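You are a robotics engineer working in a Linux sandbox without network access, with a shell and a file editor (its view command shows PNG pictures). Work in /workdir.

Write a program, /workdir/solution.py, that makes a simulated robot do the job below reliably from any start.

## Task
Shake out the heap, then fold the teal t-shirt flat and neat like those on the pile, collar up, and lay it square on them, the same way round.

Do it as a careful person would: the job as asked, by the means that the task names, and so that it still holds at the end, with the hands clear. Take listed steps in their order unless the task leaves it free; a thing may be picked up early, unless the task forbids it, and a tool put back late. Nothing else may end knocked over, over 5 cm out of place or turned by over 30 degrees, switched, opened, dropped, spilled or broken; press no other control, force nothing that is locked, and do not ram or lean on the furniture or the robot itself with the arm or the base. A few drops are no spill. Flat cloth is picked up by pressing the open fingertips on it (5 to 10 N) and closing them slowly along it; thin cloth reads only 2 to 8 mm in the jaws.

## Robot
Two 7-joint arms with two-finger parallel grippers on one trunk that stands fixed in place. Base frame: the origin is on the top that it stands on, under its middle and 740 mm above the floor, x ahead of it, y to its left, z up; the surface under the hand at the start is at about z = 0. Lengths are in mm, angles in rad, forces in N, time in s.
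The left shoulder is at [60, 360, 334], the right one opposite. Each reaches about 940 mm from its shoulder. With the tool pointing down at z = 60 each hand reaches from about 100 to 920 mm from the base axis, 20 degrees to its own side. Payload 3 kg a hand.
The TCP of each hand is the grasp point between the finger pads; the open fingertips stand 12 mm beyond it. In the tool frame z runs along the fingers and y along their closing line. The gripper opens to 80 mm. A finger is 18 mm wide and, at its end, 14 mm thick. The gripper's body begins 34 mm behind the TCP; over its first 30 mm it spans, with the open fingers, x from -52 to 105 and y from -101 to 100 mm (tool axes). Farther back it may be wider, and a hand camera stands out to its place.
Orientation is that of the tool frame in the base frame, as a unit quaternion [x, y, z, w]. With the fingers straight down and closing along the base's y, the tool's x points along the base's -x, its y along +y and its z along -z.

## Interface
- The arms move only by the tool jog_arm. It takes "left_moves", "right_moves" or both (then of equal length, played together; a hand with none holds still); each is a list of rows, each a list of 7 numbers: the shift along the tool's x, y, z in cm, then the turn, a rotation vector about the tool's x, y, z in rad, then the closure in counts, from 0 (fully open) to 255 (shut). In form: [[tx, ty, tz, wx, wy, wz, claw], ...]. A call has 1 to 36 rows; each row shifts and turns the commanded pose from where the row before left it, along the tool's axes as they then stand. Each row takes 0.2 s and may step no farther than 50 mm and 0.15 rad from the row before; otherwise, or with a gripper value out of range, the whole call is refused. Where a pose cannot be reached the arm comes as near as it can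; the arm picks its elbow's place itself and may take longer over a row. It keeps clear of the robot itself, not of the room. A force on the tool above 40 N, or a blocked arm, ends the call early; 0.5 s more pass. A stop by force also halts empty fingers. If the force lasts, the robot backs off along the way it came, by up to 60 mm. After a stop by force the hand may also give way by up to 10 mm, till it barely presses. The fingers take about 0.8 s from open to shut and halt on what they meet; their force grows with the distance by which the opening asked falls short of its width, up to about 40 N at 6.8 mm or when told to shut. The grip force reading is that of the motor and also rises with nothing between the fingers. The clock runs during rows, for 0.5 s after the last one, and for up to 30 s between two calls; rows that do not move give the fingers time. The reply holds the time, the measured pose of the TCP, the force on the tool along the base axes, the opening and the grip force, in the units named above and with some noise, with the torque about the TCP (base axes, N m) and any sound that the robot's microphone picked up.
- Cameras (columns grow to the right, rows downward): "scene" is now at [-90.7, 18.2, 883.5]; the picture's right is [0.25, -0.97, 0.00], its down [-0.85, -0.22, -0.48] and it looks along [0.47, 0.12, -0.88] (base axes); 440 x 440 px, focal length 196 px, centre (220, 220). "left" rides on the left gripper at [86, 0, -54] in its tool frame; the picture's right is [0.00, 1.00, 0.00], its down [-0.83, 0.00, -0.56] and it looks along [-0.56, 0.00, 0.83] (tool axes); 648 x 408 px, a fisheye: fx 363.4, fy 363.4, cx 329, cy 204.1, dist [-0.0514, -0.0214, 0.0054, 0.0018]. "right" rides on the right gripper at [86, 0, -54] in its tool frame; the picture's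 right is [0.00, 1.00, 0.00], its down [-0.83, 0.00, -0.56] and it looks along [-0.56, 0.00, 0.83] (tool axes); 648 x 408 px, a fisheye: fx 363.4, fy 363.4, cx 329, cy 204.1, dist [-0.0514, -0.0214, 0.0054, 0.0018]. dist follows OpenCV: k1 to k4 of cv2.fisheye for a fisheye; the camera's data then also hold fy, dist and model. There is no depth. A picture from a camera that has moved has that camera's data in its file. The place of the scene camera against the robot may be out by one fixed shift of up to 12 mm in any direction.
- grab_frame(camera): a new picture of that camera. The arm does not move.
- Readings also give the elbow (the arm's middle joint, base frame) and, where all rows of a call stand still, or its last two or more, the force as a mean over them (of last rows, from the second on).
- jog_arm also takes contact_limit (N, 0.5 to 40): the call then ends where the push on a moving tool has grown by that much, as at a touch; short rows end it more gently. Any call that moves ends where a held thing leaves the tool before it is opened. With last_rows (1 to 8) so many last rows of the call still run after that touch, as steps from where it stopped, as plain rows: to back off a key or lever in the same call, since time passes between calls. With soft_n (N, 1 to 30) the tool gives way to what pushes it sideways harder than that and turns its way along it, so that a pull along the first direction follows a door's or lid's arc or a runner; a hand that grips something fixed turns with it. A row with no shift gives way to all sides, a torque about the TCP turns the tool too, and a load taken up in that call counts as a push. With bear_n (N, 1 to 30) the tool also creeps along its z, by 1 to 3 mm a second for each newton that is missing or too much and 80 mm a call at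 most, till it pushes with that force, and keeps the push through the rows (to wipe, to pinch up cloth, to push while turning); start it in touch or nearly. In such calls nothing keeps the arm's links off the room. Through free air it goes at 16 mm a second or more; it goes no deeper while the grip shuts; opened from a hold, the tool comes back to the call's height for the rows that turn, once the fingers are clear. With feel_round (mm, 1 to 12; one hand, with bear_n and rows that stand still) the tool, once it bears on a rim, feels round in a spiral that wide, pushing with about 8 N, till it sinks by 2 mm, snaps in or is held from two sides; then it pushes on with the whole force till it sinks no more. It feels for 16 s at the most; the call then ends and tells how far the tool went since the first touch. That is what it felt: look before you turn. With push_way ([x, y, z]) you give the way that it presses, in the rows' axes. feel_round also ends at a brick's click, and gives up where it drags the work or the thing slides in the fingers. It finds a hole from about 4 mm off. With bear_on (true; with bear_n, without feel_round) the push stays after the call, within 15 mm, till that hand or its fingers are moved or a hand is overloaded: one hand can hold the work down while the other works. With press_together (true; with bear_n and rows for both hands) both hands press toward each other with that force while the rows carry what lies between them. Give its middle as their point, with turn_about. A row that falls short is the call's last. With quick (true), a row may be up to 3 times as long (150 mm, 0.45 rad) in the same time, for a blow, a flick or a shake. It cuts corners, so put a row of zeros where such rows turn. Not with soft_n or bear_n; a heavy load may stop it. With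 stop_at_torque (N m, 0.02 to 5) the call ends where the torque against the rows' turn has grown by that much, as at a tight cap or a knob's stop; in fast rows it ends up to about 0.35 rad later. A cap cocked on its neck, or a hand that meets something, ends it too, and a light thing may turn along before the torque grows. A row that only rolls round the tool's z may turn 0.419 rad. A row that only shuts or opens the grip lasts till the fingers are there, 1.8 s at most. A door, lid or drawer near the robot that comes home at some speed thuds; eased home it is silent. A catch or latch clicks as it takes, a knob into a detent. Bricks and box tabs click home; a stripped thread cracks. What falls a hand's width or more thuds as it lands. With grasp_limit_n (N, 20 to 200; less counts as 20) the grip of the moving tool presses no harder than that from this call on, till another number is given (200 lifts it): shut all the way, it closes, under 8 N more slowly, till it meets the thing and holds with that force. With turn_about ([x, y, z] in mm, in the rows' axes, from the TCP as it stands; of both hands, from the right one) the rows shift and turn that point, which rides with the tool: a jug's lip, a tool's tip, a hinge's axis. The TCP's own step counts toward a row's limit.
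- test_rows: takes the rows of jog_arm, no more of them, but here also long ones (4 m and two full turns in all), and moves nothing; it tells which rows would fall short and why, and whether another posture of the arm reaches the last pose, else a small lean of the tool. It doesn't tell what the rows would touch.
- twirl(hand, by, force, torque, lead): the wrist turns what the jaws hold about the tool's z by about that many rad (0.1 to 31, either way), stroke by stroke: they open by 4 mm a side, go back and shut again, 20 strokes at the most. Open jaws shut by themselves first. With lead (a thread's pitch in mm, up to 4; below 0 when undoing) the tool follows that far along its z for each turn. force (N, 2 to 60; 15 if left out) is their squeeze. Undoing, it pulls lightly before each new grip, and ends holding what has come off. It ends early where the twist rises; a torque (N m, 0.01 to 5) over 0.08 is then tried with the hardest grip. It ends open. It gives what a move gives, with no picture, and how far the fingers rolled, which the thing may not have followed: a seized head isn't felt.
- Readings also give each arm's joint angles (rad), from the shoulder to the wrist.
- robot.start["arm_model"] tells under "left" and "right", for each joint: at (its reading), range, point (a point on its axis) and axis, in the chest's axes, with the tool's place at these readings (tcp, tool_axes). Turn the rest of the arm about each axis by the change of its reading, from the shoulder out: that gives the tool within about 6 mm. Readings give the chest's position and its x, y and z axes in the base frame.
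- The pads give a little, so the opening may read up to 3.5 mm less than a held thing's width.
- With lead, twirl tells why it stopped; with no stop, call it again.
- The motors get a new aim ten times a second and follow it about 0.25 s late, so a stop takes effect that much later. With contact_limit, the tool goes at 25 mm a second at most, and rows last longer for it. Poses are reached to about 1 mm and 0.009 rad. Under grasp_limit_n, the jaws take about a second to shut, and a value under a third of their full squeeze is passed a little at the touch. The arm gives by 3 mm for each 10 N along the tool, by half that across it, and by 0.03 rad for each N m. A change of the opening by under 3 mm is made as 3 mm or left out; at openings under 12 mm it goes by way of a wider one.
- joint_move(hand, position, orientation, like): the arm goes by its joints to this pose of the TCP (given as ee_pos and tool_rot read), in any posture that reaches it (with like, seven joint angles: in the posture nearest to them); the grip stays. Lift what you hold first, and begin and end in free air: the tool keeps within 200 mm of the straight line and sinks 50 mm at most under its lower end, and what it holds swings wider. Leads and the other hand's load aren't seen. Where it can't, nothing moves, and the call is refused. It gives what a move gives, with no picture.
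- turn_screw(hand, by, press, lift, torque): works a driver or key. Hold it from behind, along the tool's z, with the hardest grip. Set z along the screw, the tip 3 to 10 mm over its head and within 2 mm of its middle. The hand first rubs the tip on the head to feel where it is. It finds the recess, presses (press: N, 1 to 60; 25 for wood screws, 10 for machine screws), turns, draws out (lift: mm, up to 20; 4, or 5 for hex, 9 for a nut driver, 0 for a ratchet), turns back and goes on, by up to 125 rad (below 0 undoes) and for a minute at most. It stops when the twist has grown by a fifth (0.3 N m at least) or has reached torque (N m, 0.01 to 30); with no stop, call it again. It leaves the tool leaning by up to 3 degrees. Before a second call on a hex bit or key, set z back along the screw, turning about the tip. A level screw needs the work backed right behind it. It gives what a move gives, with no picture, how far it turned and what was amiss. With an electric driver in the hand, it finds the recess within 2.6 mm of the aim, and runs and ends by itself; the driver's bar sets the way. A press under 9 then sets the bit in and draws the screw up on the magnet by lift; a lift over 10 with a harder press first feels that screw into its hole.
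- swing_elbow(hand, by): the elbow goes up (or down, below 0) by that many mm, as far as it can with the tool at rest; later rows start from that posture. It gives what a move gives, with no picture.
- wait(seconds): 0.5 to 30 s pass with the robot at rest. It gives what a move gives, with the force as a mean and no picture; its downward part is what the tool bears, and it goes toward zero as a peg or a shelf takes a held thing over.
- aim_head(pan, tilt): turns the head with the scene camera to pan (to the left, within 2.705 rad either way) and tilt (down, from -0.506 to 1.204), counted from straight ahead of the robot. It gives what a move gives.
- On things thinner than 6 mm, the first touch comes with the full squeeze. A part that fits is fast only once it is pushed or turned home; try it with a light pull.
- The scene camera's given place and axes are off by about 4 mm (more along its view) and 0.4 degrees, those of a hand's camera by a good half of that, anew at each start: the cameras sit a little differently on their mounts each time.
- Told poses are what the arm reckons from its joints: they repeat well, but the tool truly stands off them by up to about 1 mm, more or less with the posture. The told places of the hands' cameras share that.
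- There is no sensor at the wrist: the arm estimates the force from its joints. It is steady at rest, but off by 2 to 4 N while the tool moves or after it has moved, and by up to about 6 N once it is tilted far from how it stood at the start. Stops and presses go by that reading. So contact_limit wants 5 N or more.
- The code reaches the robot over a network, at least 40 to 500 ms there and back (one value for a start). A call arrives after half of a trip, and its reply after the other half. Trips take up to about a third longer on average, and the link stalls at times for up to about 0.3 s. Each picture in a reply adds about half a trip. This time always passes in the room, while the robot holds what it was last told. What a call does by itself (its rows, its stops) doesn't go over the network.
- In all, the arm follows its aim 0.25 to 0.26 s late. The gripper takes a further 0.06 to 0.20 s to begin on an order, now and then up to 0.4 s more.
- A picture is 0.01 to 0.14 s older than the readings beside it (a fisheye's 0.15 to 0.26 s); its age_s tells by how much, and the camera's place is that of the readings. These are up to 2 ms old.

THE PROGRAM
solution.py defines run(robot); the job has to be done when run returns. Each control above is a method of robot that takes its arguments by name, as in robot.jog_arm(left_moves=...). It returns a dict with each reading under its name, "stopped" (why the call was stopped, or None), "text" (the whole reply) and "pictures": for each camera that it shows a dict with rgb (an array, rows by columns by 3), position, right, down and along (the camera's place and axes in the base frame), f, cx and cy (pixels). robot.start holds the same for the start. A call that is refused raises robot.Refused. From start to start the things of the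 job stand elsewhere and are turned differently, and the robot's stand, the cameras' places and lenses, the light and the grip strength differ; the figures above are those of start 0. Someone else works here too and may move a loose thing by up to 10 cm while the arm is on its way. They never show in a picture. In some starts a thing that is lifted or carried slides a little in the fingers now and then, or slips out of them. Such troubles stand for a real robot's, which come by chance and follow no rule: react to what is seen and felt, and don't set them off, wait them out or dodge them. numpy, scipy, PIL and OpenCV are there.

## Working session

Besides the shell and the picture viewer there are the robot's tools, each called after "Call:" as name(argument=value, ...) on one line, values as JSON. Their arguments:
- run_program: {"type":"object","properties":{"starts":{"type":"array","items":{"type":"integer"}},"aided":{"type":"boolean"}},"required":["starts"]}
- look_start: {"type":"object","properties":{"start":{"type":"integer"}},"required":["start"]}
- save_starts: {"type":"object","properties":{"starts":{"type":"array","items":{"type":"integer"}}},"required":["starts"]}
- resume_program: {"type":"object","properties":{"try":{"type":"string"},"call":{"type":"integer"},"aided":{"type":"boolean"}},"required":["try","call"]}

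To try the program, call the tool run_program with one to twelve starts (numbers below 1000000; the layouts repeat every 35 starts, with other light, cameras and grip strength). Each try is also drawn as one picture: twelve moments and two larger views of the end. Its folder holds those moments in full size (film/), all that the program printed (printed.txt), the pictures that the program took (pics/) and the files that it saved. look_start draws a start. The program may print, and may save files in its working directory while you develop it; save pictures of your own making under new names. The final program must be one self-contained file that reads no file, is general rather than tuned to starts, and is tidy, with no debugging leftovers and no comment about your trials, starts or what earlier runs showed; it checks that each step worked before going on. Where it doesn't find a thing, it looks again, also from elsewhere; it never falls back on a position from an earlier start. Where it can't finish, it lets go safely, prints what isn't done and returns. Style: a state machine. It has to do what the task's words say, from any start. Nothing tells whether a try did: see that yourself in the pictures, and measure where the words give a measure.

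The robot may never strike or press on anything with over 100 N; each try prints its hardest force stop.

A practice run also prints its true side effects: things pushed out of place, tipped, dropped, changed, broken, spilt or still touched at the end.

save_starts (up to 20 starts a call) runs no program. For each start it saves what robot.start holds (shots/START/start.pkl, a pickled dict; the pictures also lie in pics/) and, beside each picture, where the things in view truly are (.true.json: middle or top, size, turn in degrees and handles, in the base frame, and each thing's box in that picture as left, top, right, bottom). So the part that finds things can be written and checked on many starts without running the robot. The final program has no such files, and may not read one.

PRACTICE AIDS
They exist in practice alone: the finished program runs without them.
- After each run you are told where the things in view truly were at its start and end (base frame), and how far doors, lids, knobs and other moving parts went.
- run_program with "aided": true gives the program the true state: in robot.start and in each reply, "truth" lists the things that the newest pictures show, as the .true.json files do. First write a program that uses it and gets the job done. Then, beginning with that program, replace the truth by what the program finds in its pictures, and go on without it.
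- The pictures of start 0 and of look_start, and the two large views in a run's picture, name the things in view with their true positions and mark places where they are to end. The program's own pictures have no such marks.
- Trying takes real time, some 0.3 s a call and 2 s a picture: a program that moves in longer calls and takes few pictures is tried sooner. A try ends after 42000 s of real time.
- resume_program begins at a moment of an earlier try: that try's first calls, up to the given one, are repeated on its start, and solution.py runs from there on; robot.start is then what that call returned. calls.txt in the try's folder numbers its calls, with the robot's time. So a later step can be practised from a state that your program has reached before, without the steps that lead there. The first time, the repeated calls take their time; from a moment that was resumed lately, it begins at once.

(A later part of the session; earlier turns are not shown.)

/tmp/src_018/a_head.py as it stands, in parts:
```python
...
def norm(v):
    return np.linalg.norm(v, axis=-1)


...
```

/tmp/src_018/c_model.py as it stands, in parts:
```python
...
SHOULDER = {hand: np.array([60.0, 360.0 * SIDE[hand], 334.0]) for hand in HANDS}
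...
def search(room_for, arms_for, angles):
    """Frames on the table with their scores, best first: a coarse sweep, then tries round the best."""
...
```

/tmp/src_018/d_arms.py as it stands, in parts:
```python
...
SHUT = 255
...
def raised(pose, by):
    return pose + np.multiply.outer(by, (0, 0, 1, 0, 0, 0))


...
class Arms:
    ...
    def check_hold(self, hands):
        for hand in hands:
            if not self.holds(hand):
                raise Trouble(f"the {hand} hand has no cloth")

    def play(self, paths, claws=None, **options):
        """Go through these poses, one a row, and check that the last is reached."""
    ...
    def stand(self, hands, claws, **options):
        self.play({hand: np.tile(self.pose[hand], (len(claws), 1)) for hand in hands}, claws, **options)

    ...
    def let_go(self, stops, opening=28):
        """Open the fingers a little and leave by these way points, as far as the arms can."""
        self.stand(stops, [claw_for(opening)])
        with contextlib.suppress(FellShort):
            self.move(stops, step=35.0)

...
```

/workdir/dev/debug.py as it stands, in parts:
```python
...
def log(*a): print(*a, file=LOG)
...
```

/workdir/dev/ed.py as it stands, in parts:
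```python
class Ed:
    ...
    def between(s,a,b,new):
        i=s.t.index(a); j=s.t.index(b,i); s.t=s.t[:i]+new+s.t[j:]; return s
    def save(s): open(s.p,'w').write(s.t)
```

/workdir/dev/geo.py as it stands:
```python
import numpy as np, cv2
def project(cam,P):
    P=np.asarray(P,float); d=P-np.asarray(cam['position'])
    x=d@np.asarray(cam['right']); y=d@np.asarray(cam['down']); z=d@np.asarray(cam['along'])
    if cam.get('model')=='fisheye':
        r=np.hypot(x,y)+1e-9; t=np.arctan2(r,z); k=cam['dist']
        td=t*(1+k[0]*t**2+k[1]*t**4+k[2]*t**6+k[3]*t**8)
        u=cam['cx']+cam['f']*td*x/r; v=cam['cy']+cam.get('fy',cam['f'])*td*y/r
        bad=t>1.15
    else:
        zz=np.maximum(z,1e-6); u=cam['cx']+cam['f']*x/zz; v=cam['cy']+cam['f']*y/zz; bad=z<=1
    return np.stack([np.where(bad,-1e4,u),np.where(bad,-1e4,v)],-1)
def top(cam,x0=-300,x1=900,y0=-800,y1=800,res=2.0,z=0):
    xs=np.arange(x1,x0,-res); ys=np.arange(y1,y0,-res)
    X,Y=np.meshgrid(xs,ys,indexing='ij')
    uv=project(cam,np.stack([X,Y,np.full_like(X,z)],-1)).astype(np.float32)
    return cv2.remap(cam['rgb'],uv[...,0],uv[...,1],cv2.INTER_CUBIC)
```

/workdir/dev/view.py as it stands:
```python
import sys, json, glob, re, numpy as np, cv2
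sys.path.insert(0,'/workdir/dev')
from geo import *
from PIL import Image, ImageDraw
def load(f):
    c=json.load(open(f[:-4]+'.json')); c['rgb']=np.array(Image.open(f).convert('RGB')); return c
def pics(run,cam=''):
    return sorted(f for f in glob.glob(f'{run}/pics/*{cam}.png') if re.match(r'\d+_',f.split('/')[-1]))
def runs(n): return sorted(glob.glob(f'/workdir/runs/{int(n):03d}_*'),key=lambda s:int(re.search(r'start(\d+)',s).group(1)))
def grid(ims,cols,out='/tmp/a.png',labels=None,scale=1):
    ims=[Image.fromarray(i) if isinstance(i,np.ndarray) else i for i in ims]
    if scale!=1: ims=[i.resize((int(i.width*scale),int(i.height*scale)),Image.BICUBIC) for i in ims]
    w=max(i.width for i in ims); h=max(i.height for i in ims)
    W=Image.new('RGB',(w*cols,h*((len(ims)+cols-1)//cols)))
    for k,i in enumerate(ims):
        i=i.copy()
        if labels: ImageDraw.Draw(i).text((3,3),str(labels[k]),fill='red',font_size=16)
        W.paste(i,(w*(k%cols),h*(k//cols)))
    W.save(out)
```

View /tmp/a.png

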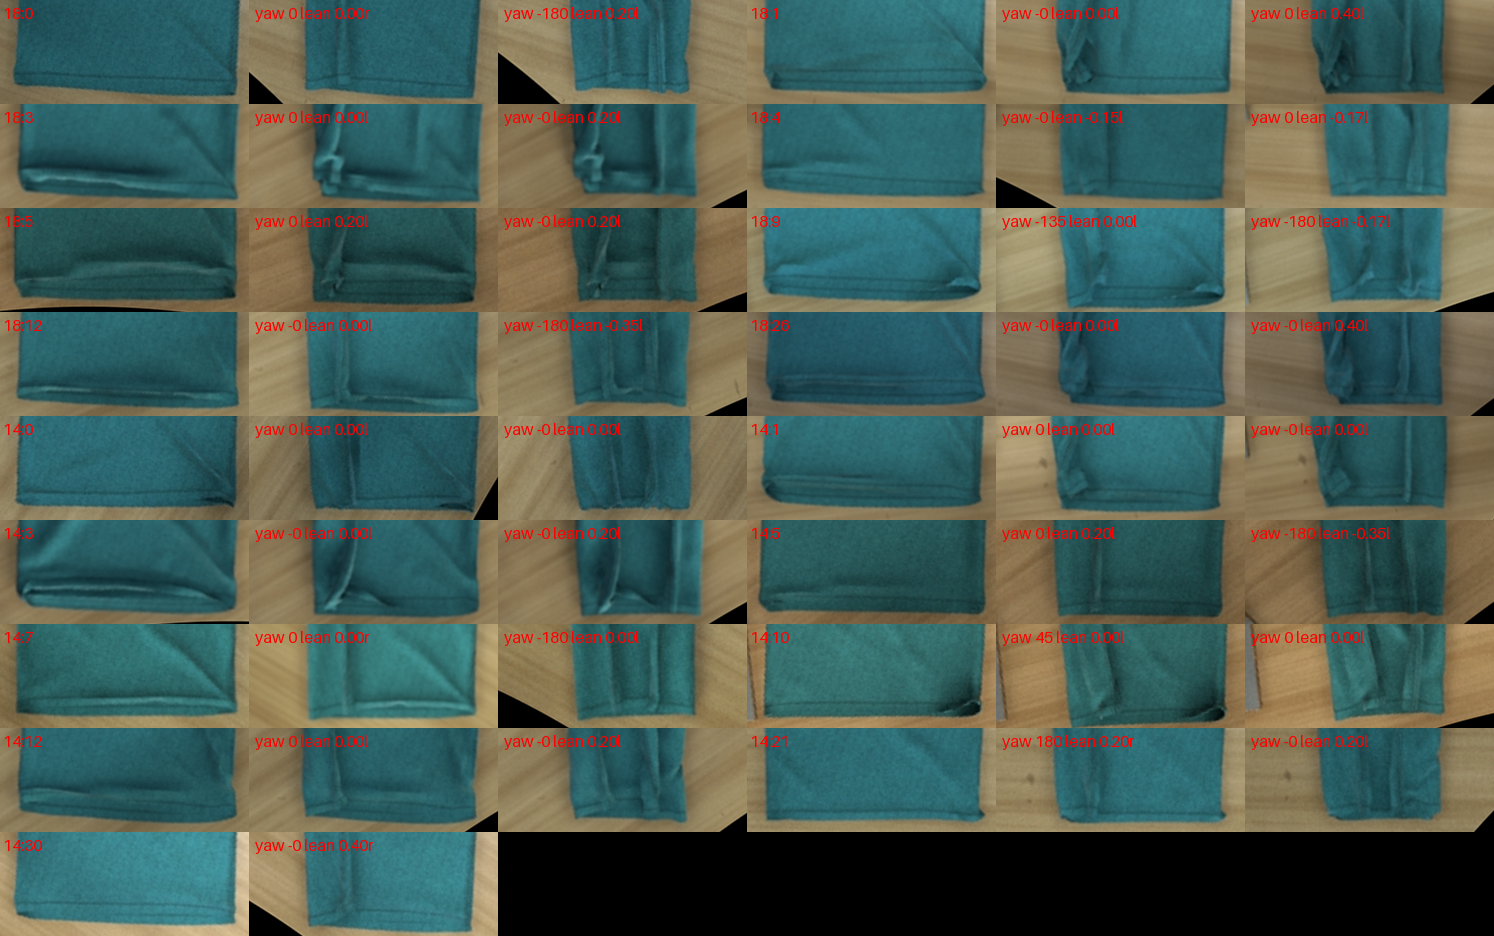

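```bash
cd /workdir && for s in 10 1 30 26 5 9; do echo == $s; grep -E -B1 "stopped in|TROUBLE" runs/018_start$s/log.txt | grep -E "jog|hold|chose" | cut -c1-400 | head -12; done; sed -n 222,230p src/f_job.py
```

```text
== 10
   70 jog 3 real 10 t 211.3  ('l', [341, 129, 22], 29.7, [0, 0, 0], 'q', [0.2, 0.4, 0.4, 2.7, -1.0, 0.4, -0.3]) ('r', [246, -130, 22], 30.4, [0, 1, 0], 'q', [0.3, 0.3, 0.5, 2.8, -0.8, 0.3, 0.3]) 
   71 jog 6 real 14 t 213.0 stopped in row 6 (right hand): the force on the tool passed its limit at 51 N (the readings are from after the stop); the commanded pose is now the measured one ('l', [342, 130, 16], 29.7, [-2, 0, 3], 'q', [0.2, 0.4, 0.4, 2.6, -1.0, 0.4, -0.3]) ('r', [246, -131, 16], 30.4, [0, 1, 1], 'q', [0.3, 0.3, 0.4, 2.8, -0.8, 0.3, 0.3]) 
   72 jog 6 real 13 t 214.4 stopped in row 4 (right hand): the force on the tool passed its limit at 50 N (the readings are from after the stop); the commanded pose is now the measured one ('l', [342, 130, 16], 29.7, [-1, 1, 6], 'q', [0.2, 0.4, 0.4, 2.6, -1.0, 0.4, -0.3]) ('r', [246, -131, 16], 30.4, [0, -1, 4], 'q', [0.3, 0.3, 0.4, 2.8, -0.9, 0.3, 0.3]) 
   73 jog 6 real 21 t 216.4 stopped in row 6 (right hand): the force on the tool passed its limit at 52 N (the readings are from after the stop); the commanded pose is now the measured one ('l', [342, 130, 16], 29.7, [-1, 0, 6], 'q', [0.2, 0.4, 0.4, 2.6, -1.0, 0.4, -0.3]) ('r', [246, -130, 15], 30.4, [-1, -1, 20], 'q', [0.3, 0.3, 0.4, 2.8, -0.9, 0.3, 0.3]) 
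   74 jog 5 real 21 t 218.5 stopped in row 2 (right hand): the force on the tool passed its limit at 64 N (the readings are from after the stop); the commanded pose is now the measured one ('l', [343, 129, 16], 19.6, [1, 0, 3], 'q', [0.2, 0.4, 0.3, 2.6, -1.1, 0.4, -0.3]) ('r', [245, -130, 16], 19.6, [0, 1, 4], 'q', [0.3, 0.3, 0.4, 2.8, -0.9, 0.3, 0.3]) 
== 1
   43 jog 3 real 5 t 125.7  ('l', [543, 1, 21], 30.1, [2, 0, -1], 'q', [0.6, 0.7, -0.0, 2.0, 0.0, 0.5, -1.8]) ('r', [348, -212, 21], 30.4, [-1, -2, -2], 'q', [0.4, 0.3, -0.0, 2.9, -0.5, -0.0, 0.1]) 
   44 jog 6 real 20 t 127.6 stopped in row 6 (right hand): the force on the tool passed its limit at 57 N (the readings are from after the stop); the commanded pose is now the measured one ('l', [543, 2, 15], 30.1, [1, 0, 2], 'q', [0.6, 0.7, 0.0, 2.0, 0.0, 0.5, -1.8]) ('r', [348, -211, 15], 30.4, [0, -1, -1], 'q', [0.4, 0.3, -0.0, 2.9, -0.6, -0.0, 0.1]) 
   46 jog 6 real 20 t 131.1  ('l', [544, 1, 14], 30.4, [-2, 1, 8], 'q', [0.6, 0.7, 0.0, 2.0, 0.0, 0.5, -1.8]) ('r', [347, -211, 14], 30.4, [1, -2, 4], 'q', [0.4, 0.3, -0.0, 2.9, -0.6, -0.0, 0.1]) 
   47 jog 5 real 90 t 139.4 stopped in row 4 (right hand): the force on the tool passed its limit at 48 N (the readings are from after the stop); the commanded pose is now the measured one ('l', [543, 1, 15], 3.2, [-1, 1, 3], 'q', [0.6, 0.7, 0.0, 2.0, 0.0, 0.5, -1.8]) ('r', [348, -212, 15], 2.9, [1, 0, 2], 'q', [0.4, 0.3, -0.0, 2.9, -0.6, -0.0, 0.1]) 
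   72 jog 3 real 9 t 194.0  ('l', [162, -41, 22], 36.2, [0, 0, 1], 'q', [0.5, 0.5, 0.6, 2.4, -0.2, 0.6, 0.7]) ('r', [352, -288, 22], 36.5, [-1, -1, -3], 'q', [-0.2, 0.3, 0.4, 2.9, 0.4, 0.2, 0.5]) 
   73 jog 6 real 17 t 195.7 stopped in row 6 (right hand): the force on the tool passed its limit at 55 N (the readings are from after the stop); the commanded pose is now the measured one ('l', [161, -40, 17], 36.2, [0, 1, 1], 'q', [0.6, 0.6, 0.6, 2.4, -0.2, 0.6, 0.7]) ('r', [352, -287, 15], 36.2, [-1, 1, -1], 'q', [-0.2, 0.3, 0.4, 2.9, 0.4, 0.1, 0.5]) 
   74 jog 6 real 20 t 197.6 stopped in row 6 (right hand): the force on the tool passed its limit at 50 N (the readings are from after the stop); the commanded pose is now the measured one ('l', [160, -40, 17], 36.2, [1, 0, 2], 'q', [0.6, 0.6, 0.6, 2.4, -0.2, 0.6, 0.7]) ('r', [353, -288, 15], 36.5, [0, 0, -2], 'q', [-0.2, 0.3, 0.4, 2.9, 0.4, 0.1, 0.4]) 
   75 jog 6 real 14 t 198.9 stopped in row 4 (right hand): the force on the tool passed its limit at 56 N (the readings are from after the stop); the commanded pose is now the measured one ('l', [160, -41, 17], 36.2, [0, 1, 1], 'q', [0.6, 0.6, 0.6, 2.4, -0.2, 0.6, 0.7]) ('r', [353, -288, 16], 36.5, [-1, 0, 0], 'q', [-0.2, 0.3, 0.4, 2.9, 0.4, 0.1, 0.4]) 
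   76 jog 5 real 14 t 200.4 stopped in row 2 (right hand): the force on the tool passed its limit at 53 N (the readings are from after the stop); the commanded pose is now the measured one ('l', [160, -40, 17], 24.3, [0, 0, 1], 'q', [0.6, 0.6, 0.6, 2.4, -0.2, 0.6, 0.7]) ('r', [354, -288, 15], 24.3, [-1, -1, 13], 'q', [-0.2, 0.3, 0.4, 2.9, 0.4, 0.1, 0.4]) 
== 30
   53 jog 6 real 15 t 164.2  ('l', [274, 159, 16], 30.1, [0, 2, 8], 'q', [0.1, 0.3, 0.5, 2.8, -1.3, 0.4, -0.1]) ('r', [187, -105, 16], 29.4, [-1, 1, 8], 'q', [0.4, 0.3, 0.5, 2.8, -0.8, 0.3, 0.4]) 
   54 jog 5 real 7 t 165.0 stopped in row 1 (left hand): the force on the tool passed its limit at 52 N (the readings are from after the stop); the commanded pose is now the measured one ('l', [274, 158, 16], 30.1, [0, 2, 3], 'q', [0.1, 0.3, 0.5, 2.8, -1.3, 0.4, -0.0]) ('r', [187, -105, 16], 29.8, [-1, 1, 4], 'q', [0.4, 0.3, 0.5, 2.8, -0.8, 0.3, 0.5]) 
   75 jog 3 real 3 t 238.2  ('l', [284, 165, 22], 30.6, [-1, 0, 1], 'q', [0.3, 0.3, 0.3, 2.8, -1.2, 0.3, -0.2]) ('r', [186, -102, 22], 29.9, [1, 0, 0], 'q', [0.4, 0.3, 0.5, 2.9, -0.7, 0.3, 0.4]) 
   76 jog 6 real 16 t 240.5 stopped in row 6 (right hand): the force on the tool passed its limit at 52 N (the readings are from after the stop); the commanded pose is now the measured one ('l', [284, 166, 16], 30.6, [0, 0, 1], 'q', [0.3, 0.3, 0.3, 2.8, -1.2, 0.3, -0.1]) ('r', [186, -102, 15], 30.1, [0, -1, 4], 'q', [0.5, 0.3, 0.5, 2.8, -0.8, 0.3, 0.5]) 
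   77 jog 6 real 14 t 242.2  ('l', [284, 166, 16], 30.6, [0, 0, 3], 'q', [0.3, 0.3, 0.3, 2.8, -1.2, 0.3, -0.1]) ('r', [186, -102, 15], 29.9, [1, -2, 6], 'q', [0.5, 0.3, 0.5, 2.8, -0.8, 0.3, 0.5]) 
   78 jog 6 real 19 t 244.4 stopped in row 6 (right hand): the force on the tool passed its limit at 54 N (the readings are from after the stop); the commanded pose is now the measured one ('l', [284, 166, 16], 30.6, [1, 2, 2], 'q', [0.3, 0.3, 0.3, 2.8, -1.3, 0.3, -0.1]) ('r', [186, -102, 16], 29.9, [-1, -1, 2], 'q', [0.5, 0.3, 0.5, 2.8, -0.8, 0.3, 0.5]) 
== 26
   81 jog 1 real 1 t 238.1  ('l', [292, 121, 110], 80.1, [1, -1, -2], 'q', [1.0, -0.1, -0.2, 2.9, -0.1, 0.3, -1.3]) ('r', [213, 16, 110], 79.9, [0, 0, 1], 'q', [1.0, 0.1, 0.2, 2.7, -0.1, 0.3, 0.3]) 
   82 jog 3 real 5 t 239.4 stopped in row 3 (left hand): the arm was blocked (arm near the other arm); the commanded pose is now the measured one ('l', [294, 121, 46], 42.0, [0, -2, -1], 'q', [1.0, 0.2, -0.1, 2.9, 0.3, 0.1, -1.6]) ('r', [212, 15, 46], 41.8, [2, 0, 0], 'q', [1.0, 0.3, 0.1, 2.7, -0.3, 0.1, 0.4]) 
== 5
   hold [35.66] {'left': array([445.97, 151.46, 323.  ,   0.35,   0.  ,   0.  ]), 'right': array([ 547.66, -216.02,  323.  ,    3.3 ,    0.  ,    0.  ])}
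   22 jog 12 real 66 t 79.2 stopped in row 12 (right hand): the held thing left the tool; the commanded pose is now the measured one ('l', [520, 224, 377], 4.9, [2, 0, -2], 'q', [0.2, -0.2, 0.1, 2.2, 0.0, 1.2, 0.8]) ('r', [709, -154, 380], 0.0, [0, 1, 1], 'q', [0.3, 0.3, -0.0, 1.7, 0.0, 1.0, -3.2]) 
== 9
   hold [37.85] {'left': array([554.79,  -9.05, 323.  ,  -0.55,   0.  ,   0.  ]), 'right': array([ 327.08, -310.47,  323.  ,    2.45,    0.  ,    0.  ])}
   22 jog 20 real 99 t 73.8 stopped in row 20 (right hand): the held thing left the tool; the commanded pose is now the measured one ('l', [685, -204, 377], 4.1, [-2, 0, 0], 'q', [0.5, 0.7, 0.4, 1.2, -0.4, 0.7, -0.4]) ('r', [267, -240, 380], 0.0, [1, 1, 0], 'q', [0.1, -1.1, 0.3, 2.8, 0.3, 1.5, -1.4]) 

    def lay(self, stops, hanging, step=46.0):
        """Lift the cloth by the first way points until it hangs still, lay it out and let go."""
        self.arms.move(part(stops, 0, hanging), step=step, rest=3)
        self.arms.check_hold(stops)
        self.arms.move(part(stops, hanging, -2), step=step)
        self.arms.check_hold(stops)
        self.arms.let_go(part(stops, -2))
```

```bash
cd /workdir && cat > dev/presses.py <<'EOF'
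import sys; sys.path.insert(0,'/workdir/dev')
from view import *
import ast
rows=[]
for n in sys.argv[1:]:
  for run in runs(n):
    L=[l for l in open(run+'/log.txt') if ' jog ' in l]
    for i,l in enumerate(L[1:],1):
        H=re.findall(r"\('(.)', (\[.*?\]), ([\d.]+), (\[.*?\]), 'q', (\[.*?\])",l)
        if int(l.split()[2]) not in (5,6): continue
        for h,p,w,f,q in H:
            p,f,q=map(ast.literal_eval,(p,f,q))
            if p[2]>26: continue
            d=np.hypot(p[0]-60,p[1]-(360 if h=='l' else -360))
            m=re.search(r"\((\w)\w+ hand\): the force on the tool passed its limit at (\d+)",l)
            rows.append((d,q[3],int(m.group(2)) if m and m.group(1)==h else 0,f[2],p[2],float(w),int(l.split()[2]),bool(m)))
R=np.array(rows)
for lo in range(200,720,30):
    k=(R[:,0]>=lo)&(R[:,0]<lo+30)
    if k.any():
        g=k&(R[:,6]==6)&(R[:,7]==0)
        print(lo,k.sum(),'stops',(R[k,2]>0).sum(),'max',R[k,2].max(),'F',np.percentile(R[g,3],[10,50,90]) if g.any() else '','z',np.percentile(R[g,4],[10,50,90]) if g.any() else '')
EOF
python3 dev/presses.py 12 13 14 18
```

```text
230 27 stops 4 max 61.0 F [3. 3. 3.] z [19. 19. 19.]
260 94 stops 10 max 62.0 F [2.  6.  8.4] z [16.  17.  18.4]
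290 117 stops 9 max 64.0 F [2.1 6.  8.9] z [15. 16. 19.]
320 154 stops 5 max 57.0 F [2.7 6.  7. ] z [14. 16. 20.]
350 116 stops 0 max 0.0 F [2.5 6.  7. ] z [15.5 17.  19. ]
380 71 stops 0 max 0.0 F [4. 6. 7.] z [14.  16.  20.7]
410 138 stops 0 max 0.0 F [3.  6.  7.8] z [15. 17. 22.]
440 228 stops 0 max 0.0 F [4. 6. 7.] z [15. 17. 21.]
470 97 stops 0 max 0.0 F [3.9 7.  7.1] z [14.9 17.  22. ]
500 117 stops 0 max 0.0 F [4. 7. 8.] z [15.  16.  21.3]
530 130 stops 0 max 0.0 F [4.  6.  7.5] z [15. 17. 21.]
560 121 stops 0 max 0.0 F [5. 6. 7.] z [14.8 16.  21. ]
590 88 stops 0 max 0.0 F [5. 7. 8.] z [14. 16. 21.]
620 64 stops 0 max 0.0 F [6. 7. 8.] z [14.  15.  18.6]
650 58 stops 0 max 0.0 F [3.1 6.  8. ] z [14.  16.  21.5]
680 58 stops 0 max 0.0 F [5. 6. 8.] z [15.  16.  19.8]
710 54 stops 0 max 0.0 F [6. 7. 7.] z [14.  15.  21.8]
```

```bash
cd /workdir && cat > dev/tauts.py <<'EOF'
import sys; sys.path.insert(0,'/workdir/dev')
from view import *
import ast
for run in runs(sys.argv[1]):
    st='';out=[]
    for l in open(run+'/log.txt'):
        if l.startswith('STATE'):
            if out: print(run.split('start')[1],' '.join(out))
            st=l.split()[1]; out=[]
        if st=='spread' and ' jog ' in l:
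            H=re.findall(r"\('(.)', (\[.*?\]), ([\d.]+), (\[.*?\]), 'q'",l)
            p=[np.array(ast.literal_eval(h[1])) for h in H]; f=[np.array(ast.literal_eval(h[3])) for h in H]
            if p[0][2]<300: continue
            d=p[0]-p[1]; out.append('%d:%.0f(%s,%s)'%(np.linalg.norm(d),(f[1]-f[0])@d/np.linalg.norm(d)/2,H[0][2],H[1][2]))
EOF
python3 dev/tauts.py 18
```

```text
0 418:5(2.2,4.7) 434:9(2.3,4.7) 450:12(2.3,4.9) 427:5(2.3,4.5) 427:5(2.2,4.3) 420:4(2.2,4.3)
1 416:6(2.9,3.8) 432:10(2.9,4.2) 423:7(2.9,3.8) 422:6(2.9,3.8) 420:6(2.9,3.8)
3 417:3(3.4,2.1) 437:6(3.4,2.2) 451:11(3.5,2.2) 426:2(3.4,2.1) 425:5(3.4,2.1) 419:3(3.4,2.1)
4 419:4(5.2,3.2) 435:7(5.6,3.4) 450:12(3.2,3.4) 427:6(3.2,3.2) 427:6(3.2,3.2) 420:5(3.2,3.2)
5 422:1(4.9,0.0)
5 419:1(4.5,3.8) 439:2(4.7,3.8) 458:3(5.3,3.8) 476:5(3.6,3.8) 492:8(4.0,3.9) 507:14(4.5,3.9) 431:-0(3.2,3.8) 431:1(3.2,3.8) 419:1(3.2,3.8)
7 421:0(5.2,1.7) 441:1(5.2,1.7) 461:2(5.2,1.7) 480:4(5.2,1.7) 497:6(5.5,1.7) 513:10(4.1,1.7) 428:-1(3.8,1.7) 427:1(3.8,1.7) 418:-0(3.8,1.7)
7 420:1(3.2,2.3) 439:2(3.2,2.3) 460:2(3.2,2.3) 479:3(2.9,2.3) 498:4(2.9,2.3) 516:6(2.9,2.3) 423:0(2.9,2.3) 423:0(2.9,2.3) 421:0(2.9,2.3)
7 421:-0(4.6,4.3) 440:2(4.6,4.3) 459:3(4.6,4.6) 476:7(3.8,4.6) 492:11(3.8,3.5) 430:0(3.8,3.2) 429:2(3.8,3.2) 420:1(3.8,3.2)
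9 419:2(4.1,0.0)
9 422:0(3.8,2.8) 441:2(3.9,2.8) 460:2(3.9,2.8) 480:3(4.1,2.8) 498:5(4.1,2.8) 516:8(4.2,2.8) 426:-0(3.9,2.8) 425:0(3.9,2.8) 420:-0(3.8,2.8)
9 422:1(4.3,2.9) 439:4(4.5,2.9) 457:7(4.8,2.9) 472:11(3.6,3.1) 429:1(3.5,2.9) 429:2(3.5,2.9) 420:-0(3.5,2.9)
10 416:7(4.2,2.4) 433:10(4.2,2.4) 422:7(3.8,2.4) 422:7(3.8,2.4) 420:6(3.8,2.4)
12 413:8(4.0,2.9) 431:14(4.3,3.2) 422:9(4.0,2.9) 422:11(4.0,2.9) 420:10(4.0,2.9)
21 419:3(3.2,2.2) 436:7(3.2,2.2) 454:8(3.2,2.2) 471:14(3.2,2.5) 429:1(3.2,2.2) 429:2(3.2,2.2) 422:1(3.2,2.2)
26 416:6(4.2,4.8) 432:10(4.8,5.1) 422:7(4.4,4.8) 422:7(4.4,4.8) 420:6(4.4,4.8)
30 417:5(6.2,3.5) 436:8(6.7,3.5) 453:11(7.0,3.5) 425:3(2.6,3.4) 425:4(2.6,3.2) 420:2(2.6,3.2)
```

```bash
cd /workdir && cat dev/ed.py && python3 - <<'EOF'
import sys; sys.path.insert(0,'dev')
from ed import Ed
e=Ed('src/d_arms.py')
e.between('''        for _ in range(3):
            with contextlib.suppress(Jolt):
                self.stand(stops, [claw] * 6, bear_n=7)''','''    def let_go(''','''        stiff = any(norm(pose[:2] - SHOULDER[hand][:2]) < STIFF_WITHIN for hand, pose in near.items())
        pressing = {} if stiff else {"bear_n": 7}
        for _ in range(20 if stiff else 3):
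            sinks = {hand: np.interp(self.reading[hand + "_force"][2], (2, 4.9, 5), (1.0, 0.4, 0)) for hand in stops}
            if any(sinks.values()):
                rows = {hand: raised(self.pose[hand], [-sink] if stiff else [0] * 6) for hand, sink in sinks.items()}
                with contextlib.suppress(Jolt):
                    self.play(rows, **pressing)
        try:
            self.stand(stops, [*np.linspace(claw, SHUT, 4), SHUT], **pressing)
        except Jolt:
            self.stand(stops, [SHUT] * 3)
        self.check_hold(stops)

''')
e.save()
EOF
sed -n '/def pinch/,/def release/p' src/d_arms.py
```

```text
class Ed:
    def __init__(s,name): s.p='/workdir/'+name; s.t=open(s.p).read()
    def rep(s,a,b):
        assert s.t.count(a)==1,(s.t.count(a),a)
        s.t=s.t.replace(a,b); return s
    def between(s,a,b,new):
        i=s.t.index(a); j=s.t.index(b,i); s.t=s.t[:i]+new+s.t[j:]; return s
    def save(s): open(s.p,'w').write(s.t)
    def pinch(self, stops, opening):
        """Come down on the cloth from the first way point toward the second, press and close along it."""
        claw = claw_for(opening)
        self.last_pinch = {hand: way[1] for hand, way in stops.items()}
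        self.approach({hand: stops[hand][0] if hand in stops else PARKED[hand] for hand in HANDS if not self.holds(hand)})
        near = {hand: pose - np.r_[(5 + 6 * abs(pose[4])) * tool_axes(pose)[2], 0, 0, 0] for hand, pose in self.last_pinch.items()}
        with contextlib.suppress(Jolt):
            self.move({hand: pose[None] for hand, pose in near.items()}, claw, step=30.0)
        stiff = any(norm(pose[:2] - SHOULDER[hand][:2]) < STIFF_WITHIN for hand, pose in near.items())
        pressing = {} if stiff else {"bear_n": 7}
        for _ in range(20 if stiff else 3):
            sinks = {hand: np.interp(self.reading[hand + "_force"][2], (2, 4.9, 5), (1.0, 0.4, 0)) for hand in stops}
            if any(sinks.values()):
                rows = {hand: raised(self.pose[hand], [-sink] if stiff else [0] * 6) for hand, sink in sinks.items()}
                with contextlib.suppress(Jolt):
                    self.play(rows, **pressing)
        try:
            self.stand(stops, [*np.linspace(claw, SHUT, 4), SHUT], **pressing)
        except Jolt:
            self.stand(stops, [SHUT] * 3)
        self.check_hold(stops)

    def let_go(self, stops, opening=28):
        """Open the fingers a little and leave by these way points, as far as the arms can."""
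        self.stand(stops, [claw_for(opening)])
        with contextlib.suppress(FellShort):
            self.move(stops, step=35.0)

    def release(self, hands):
```

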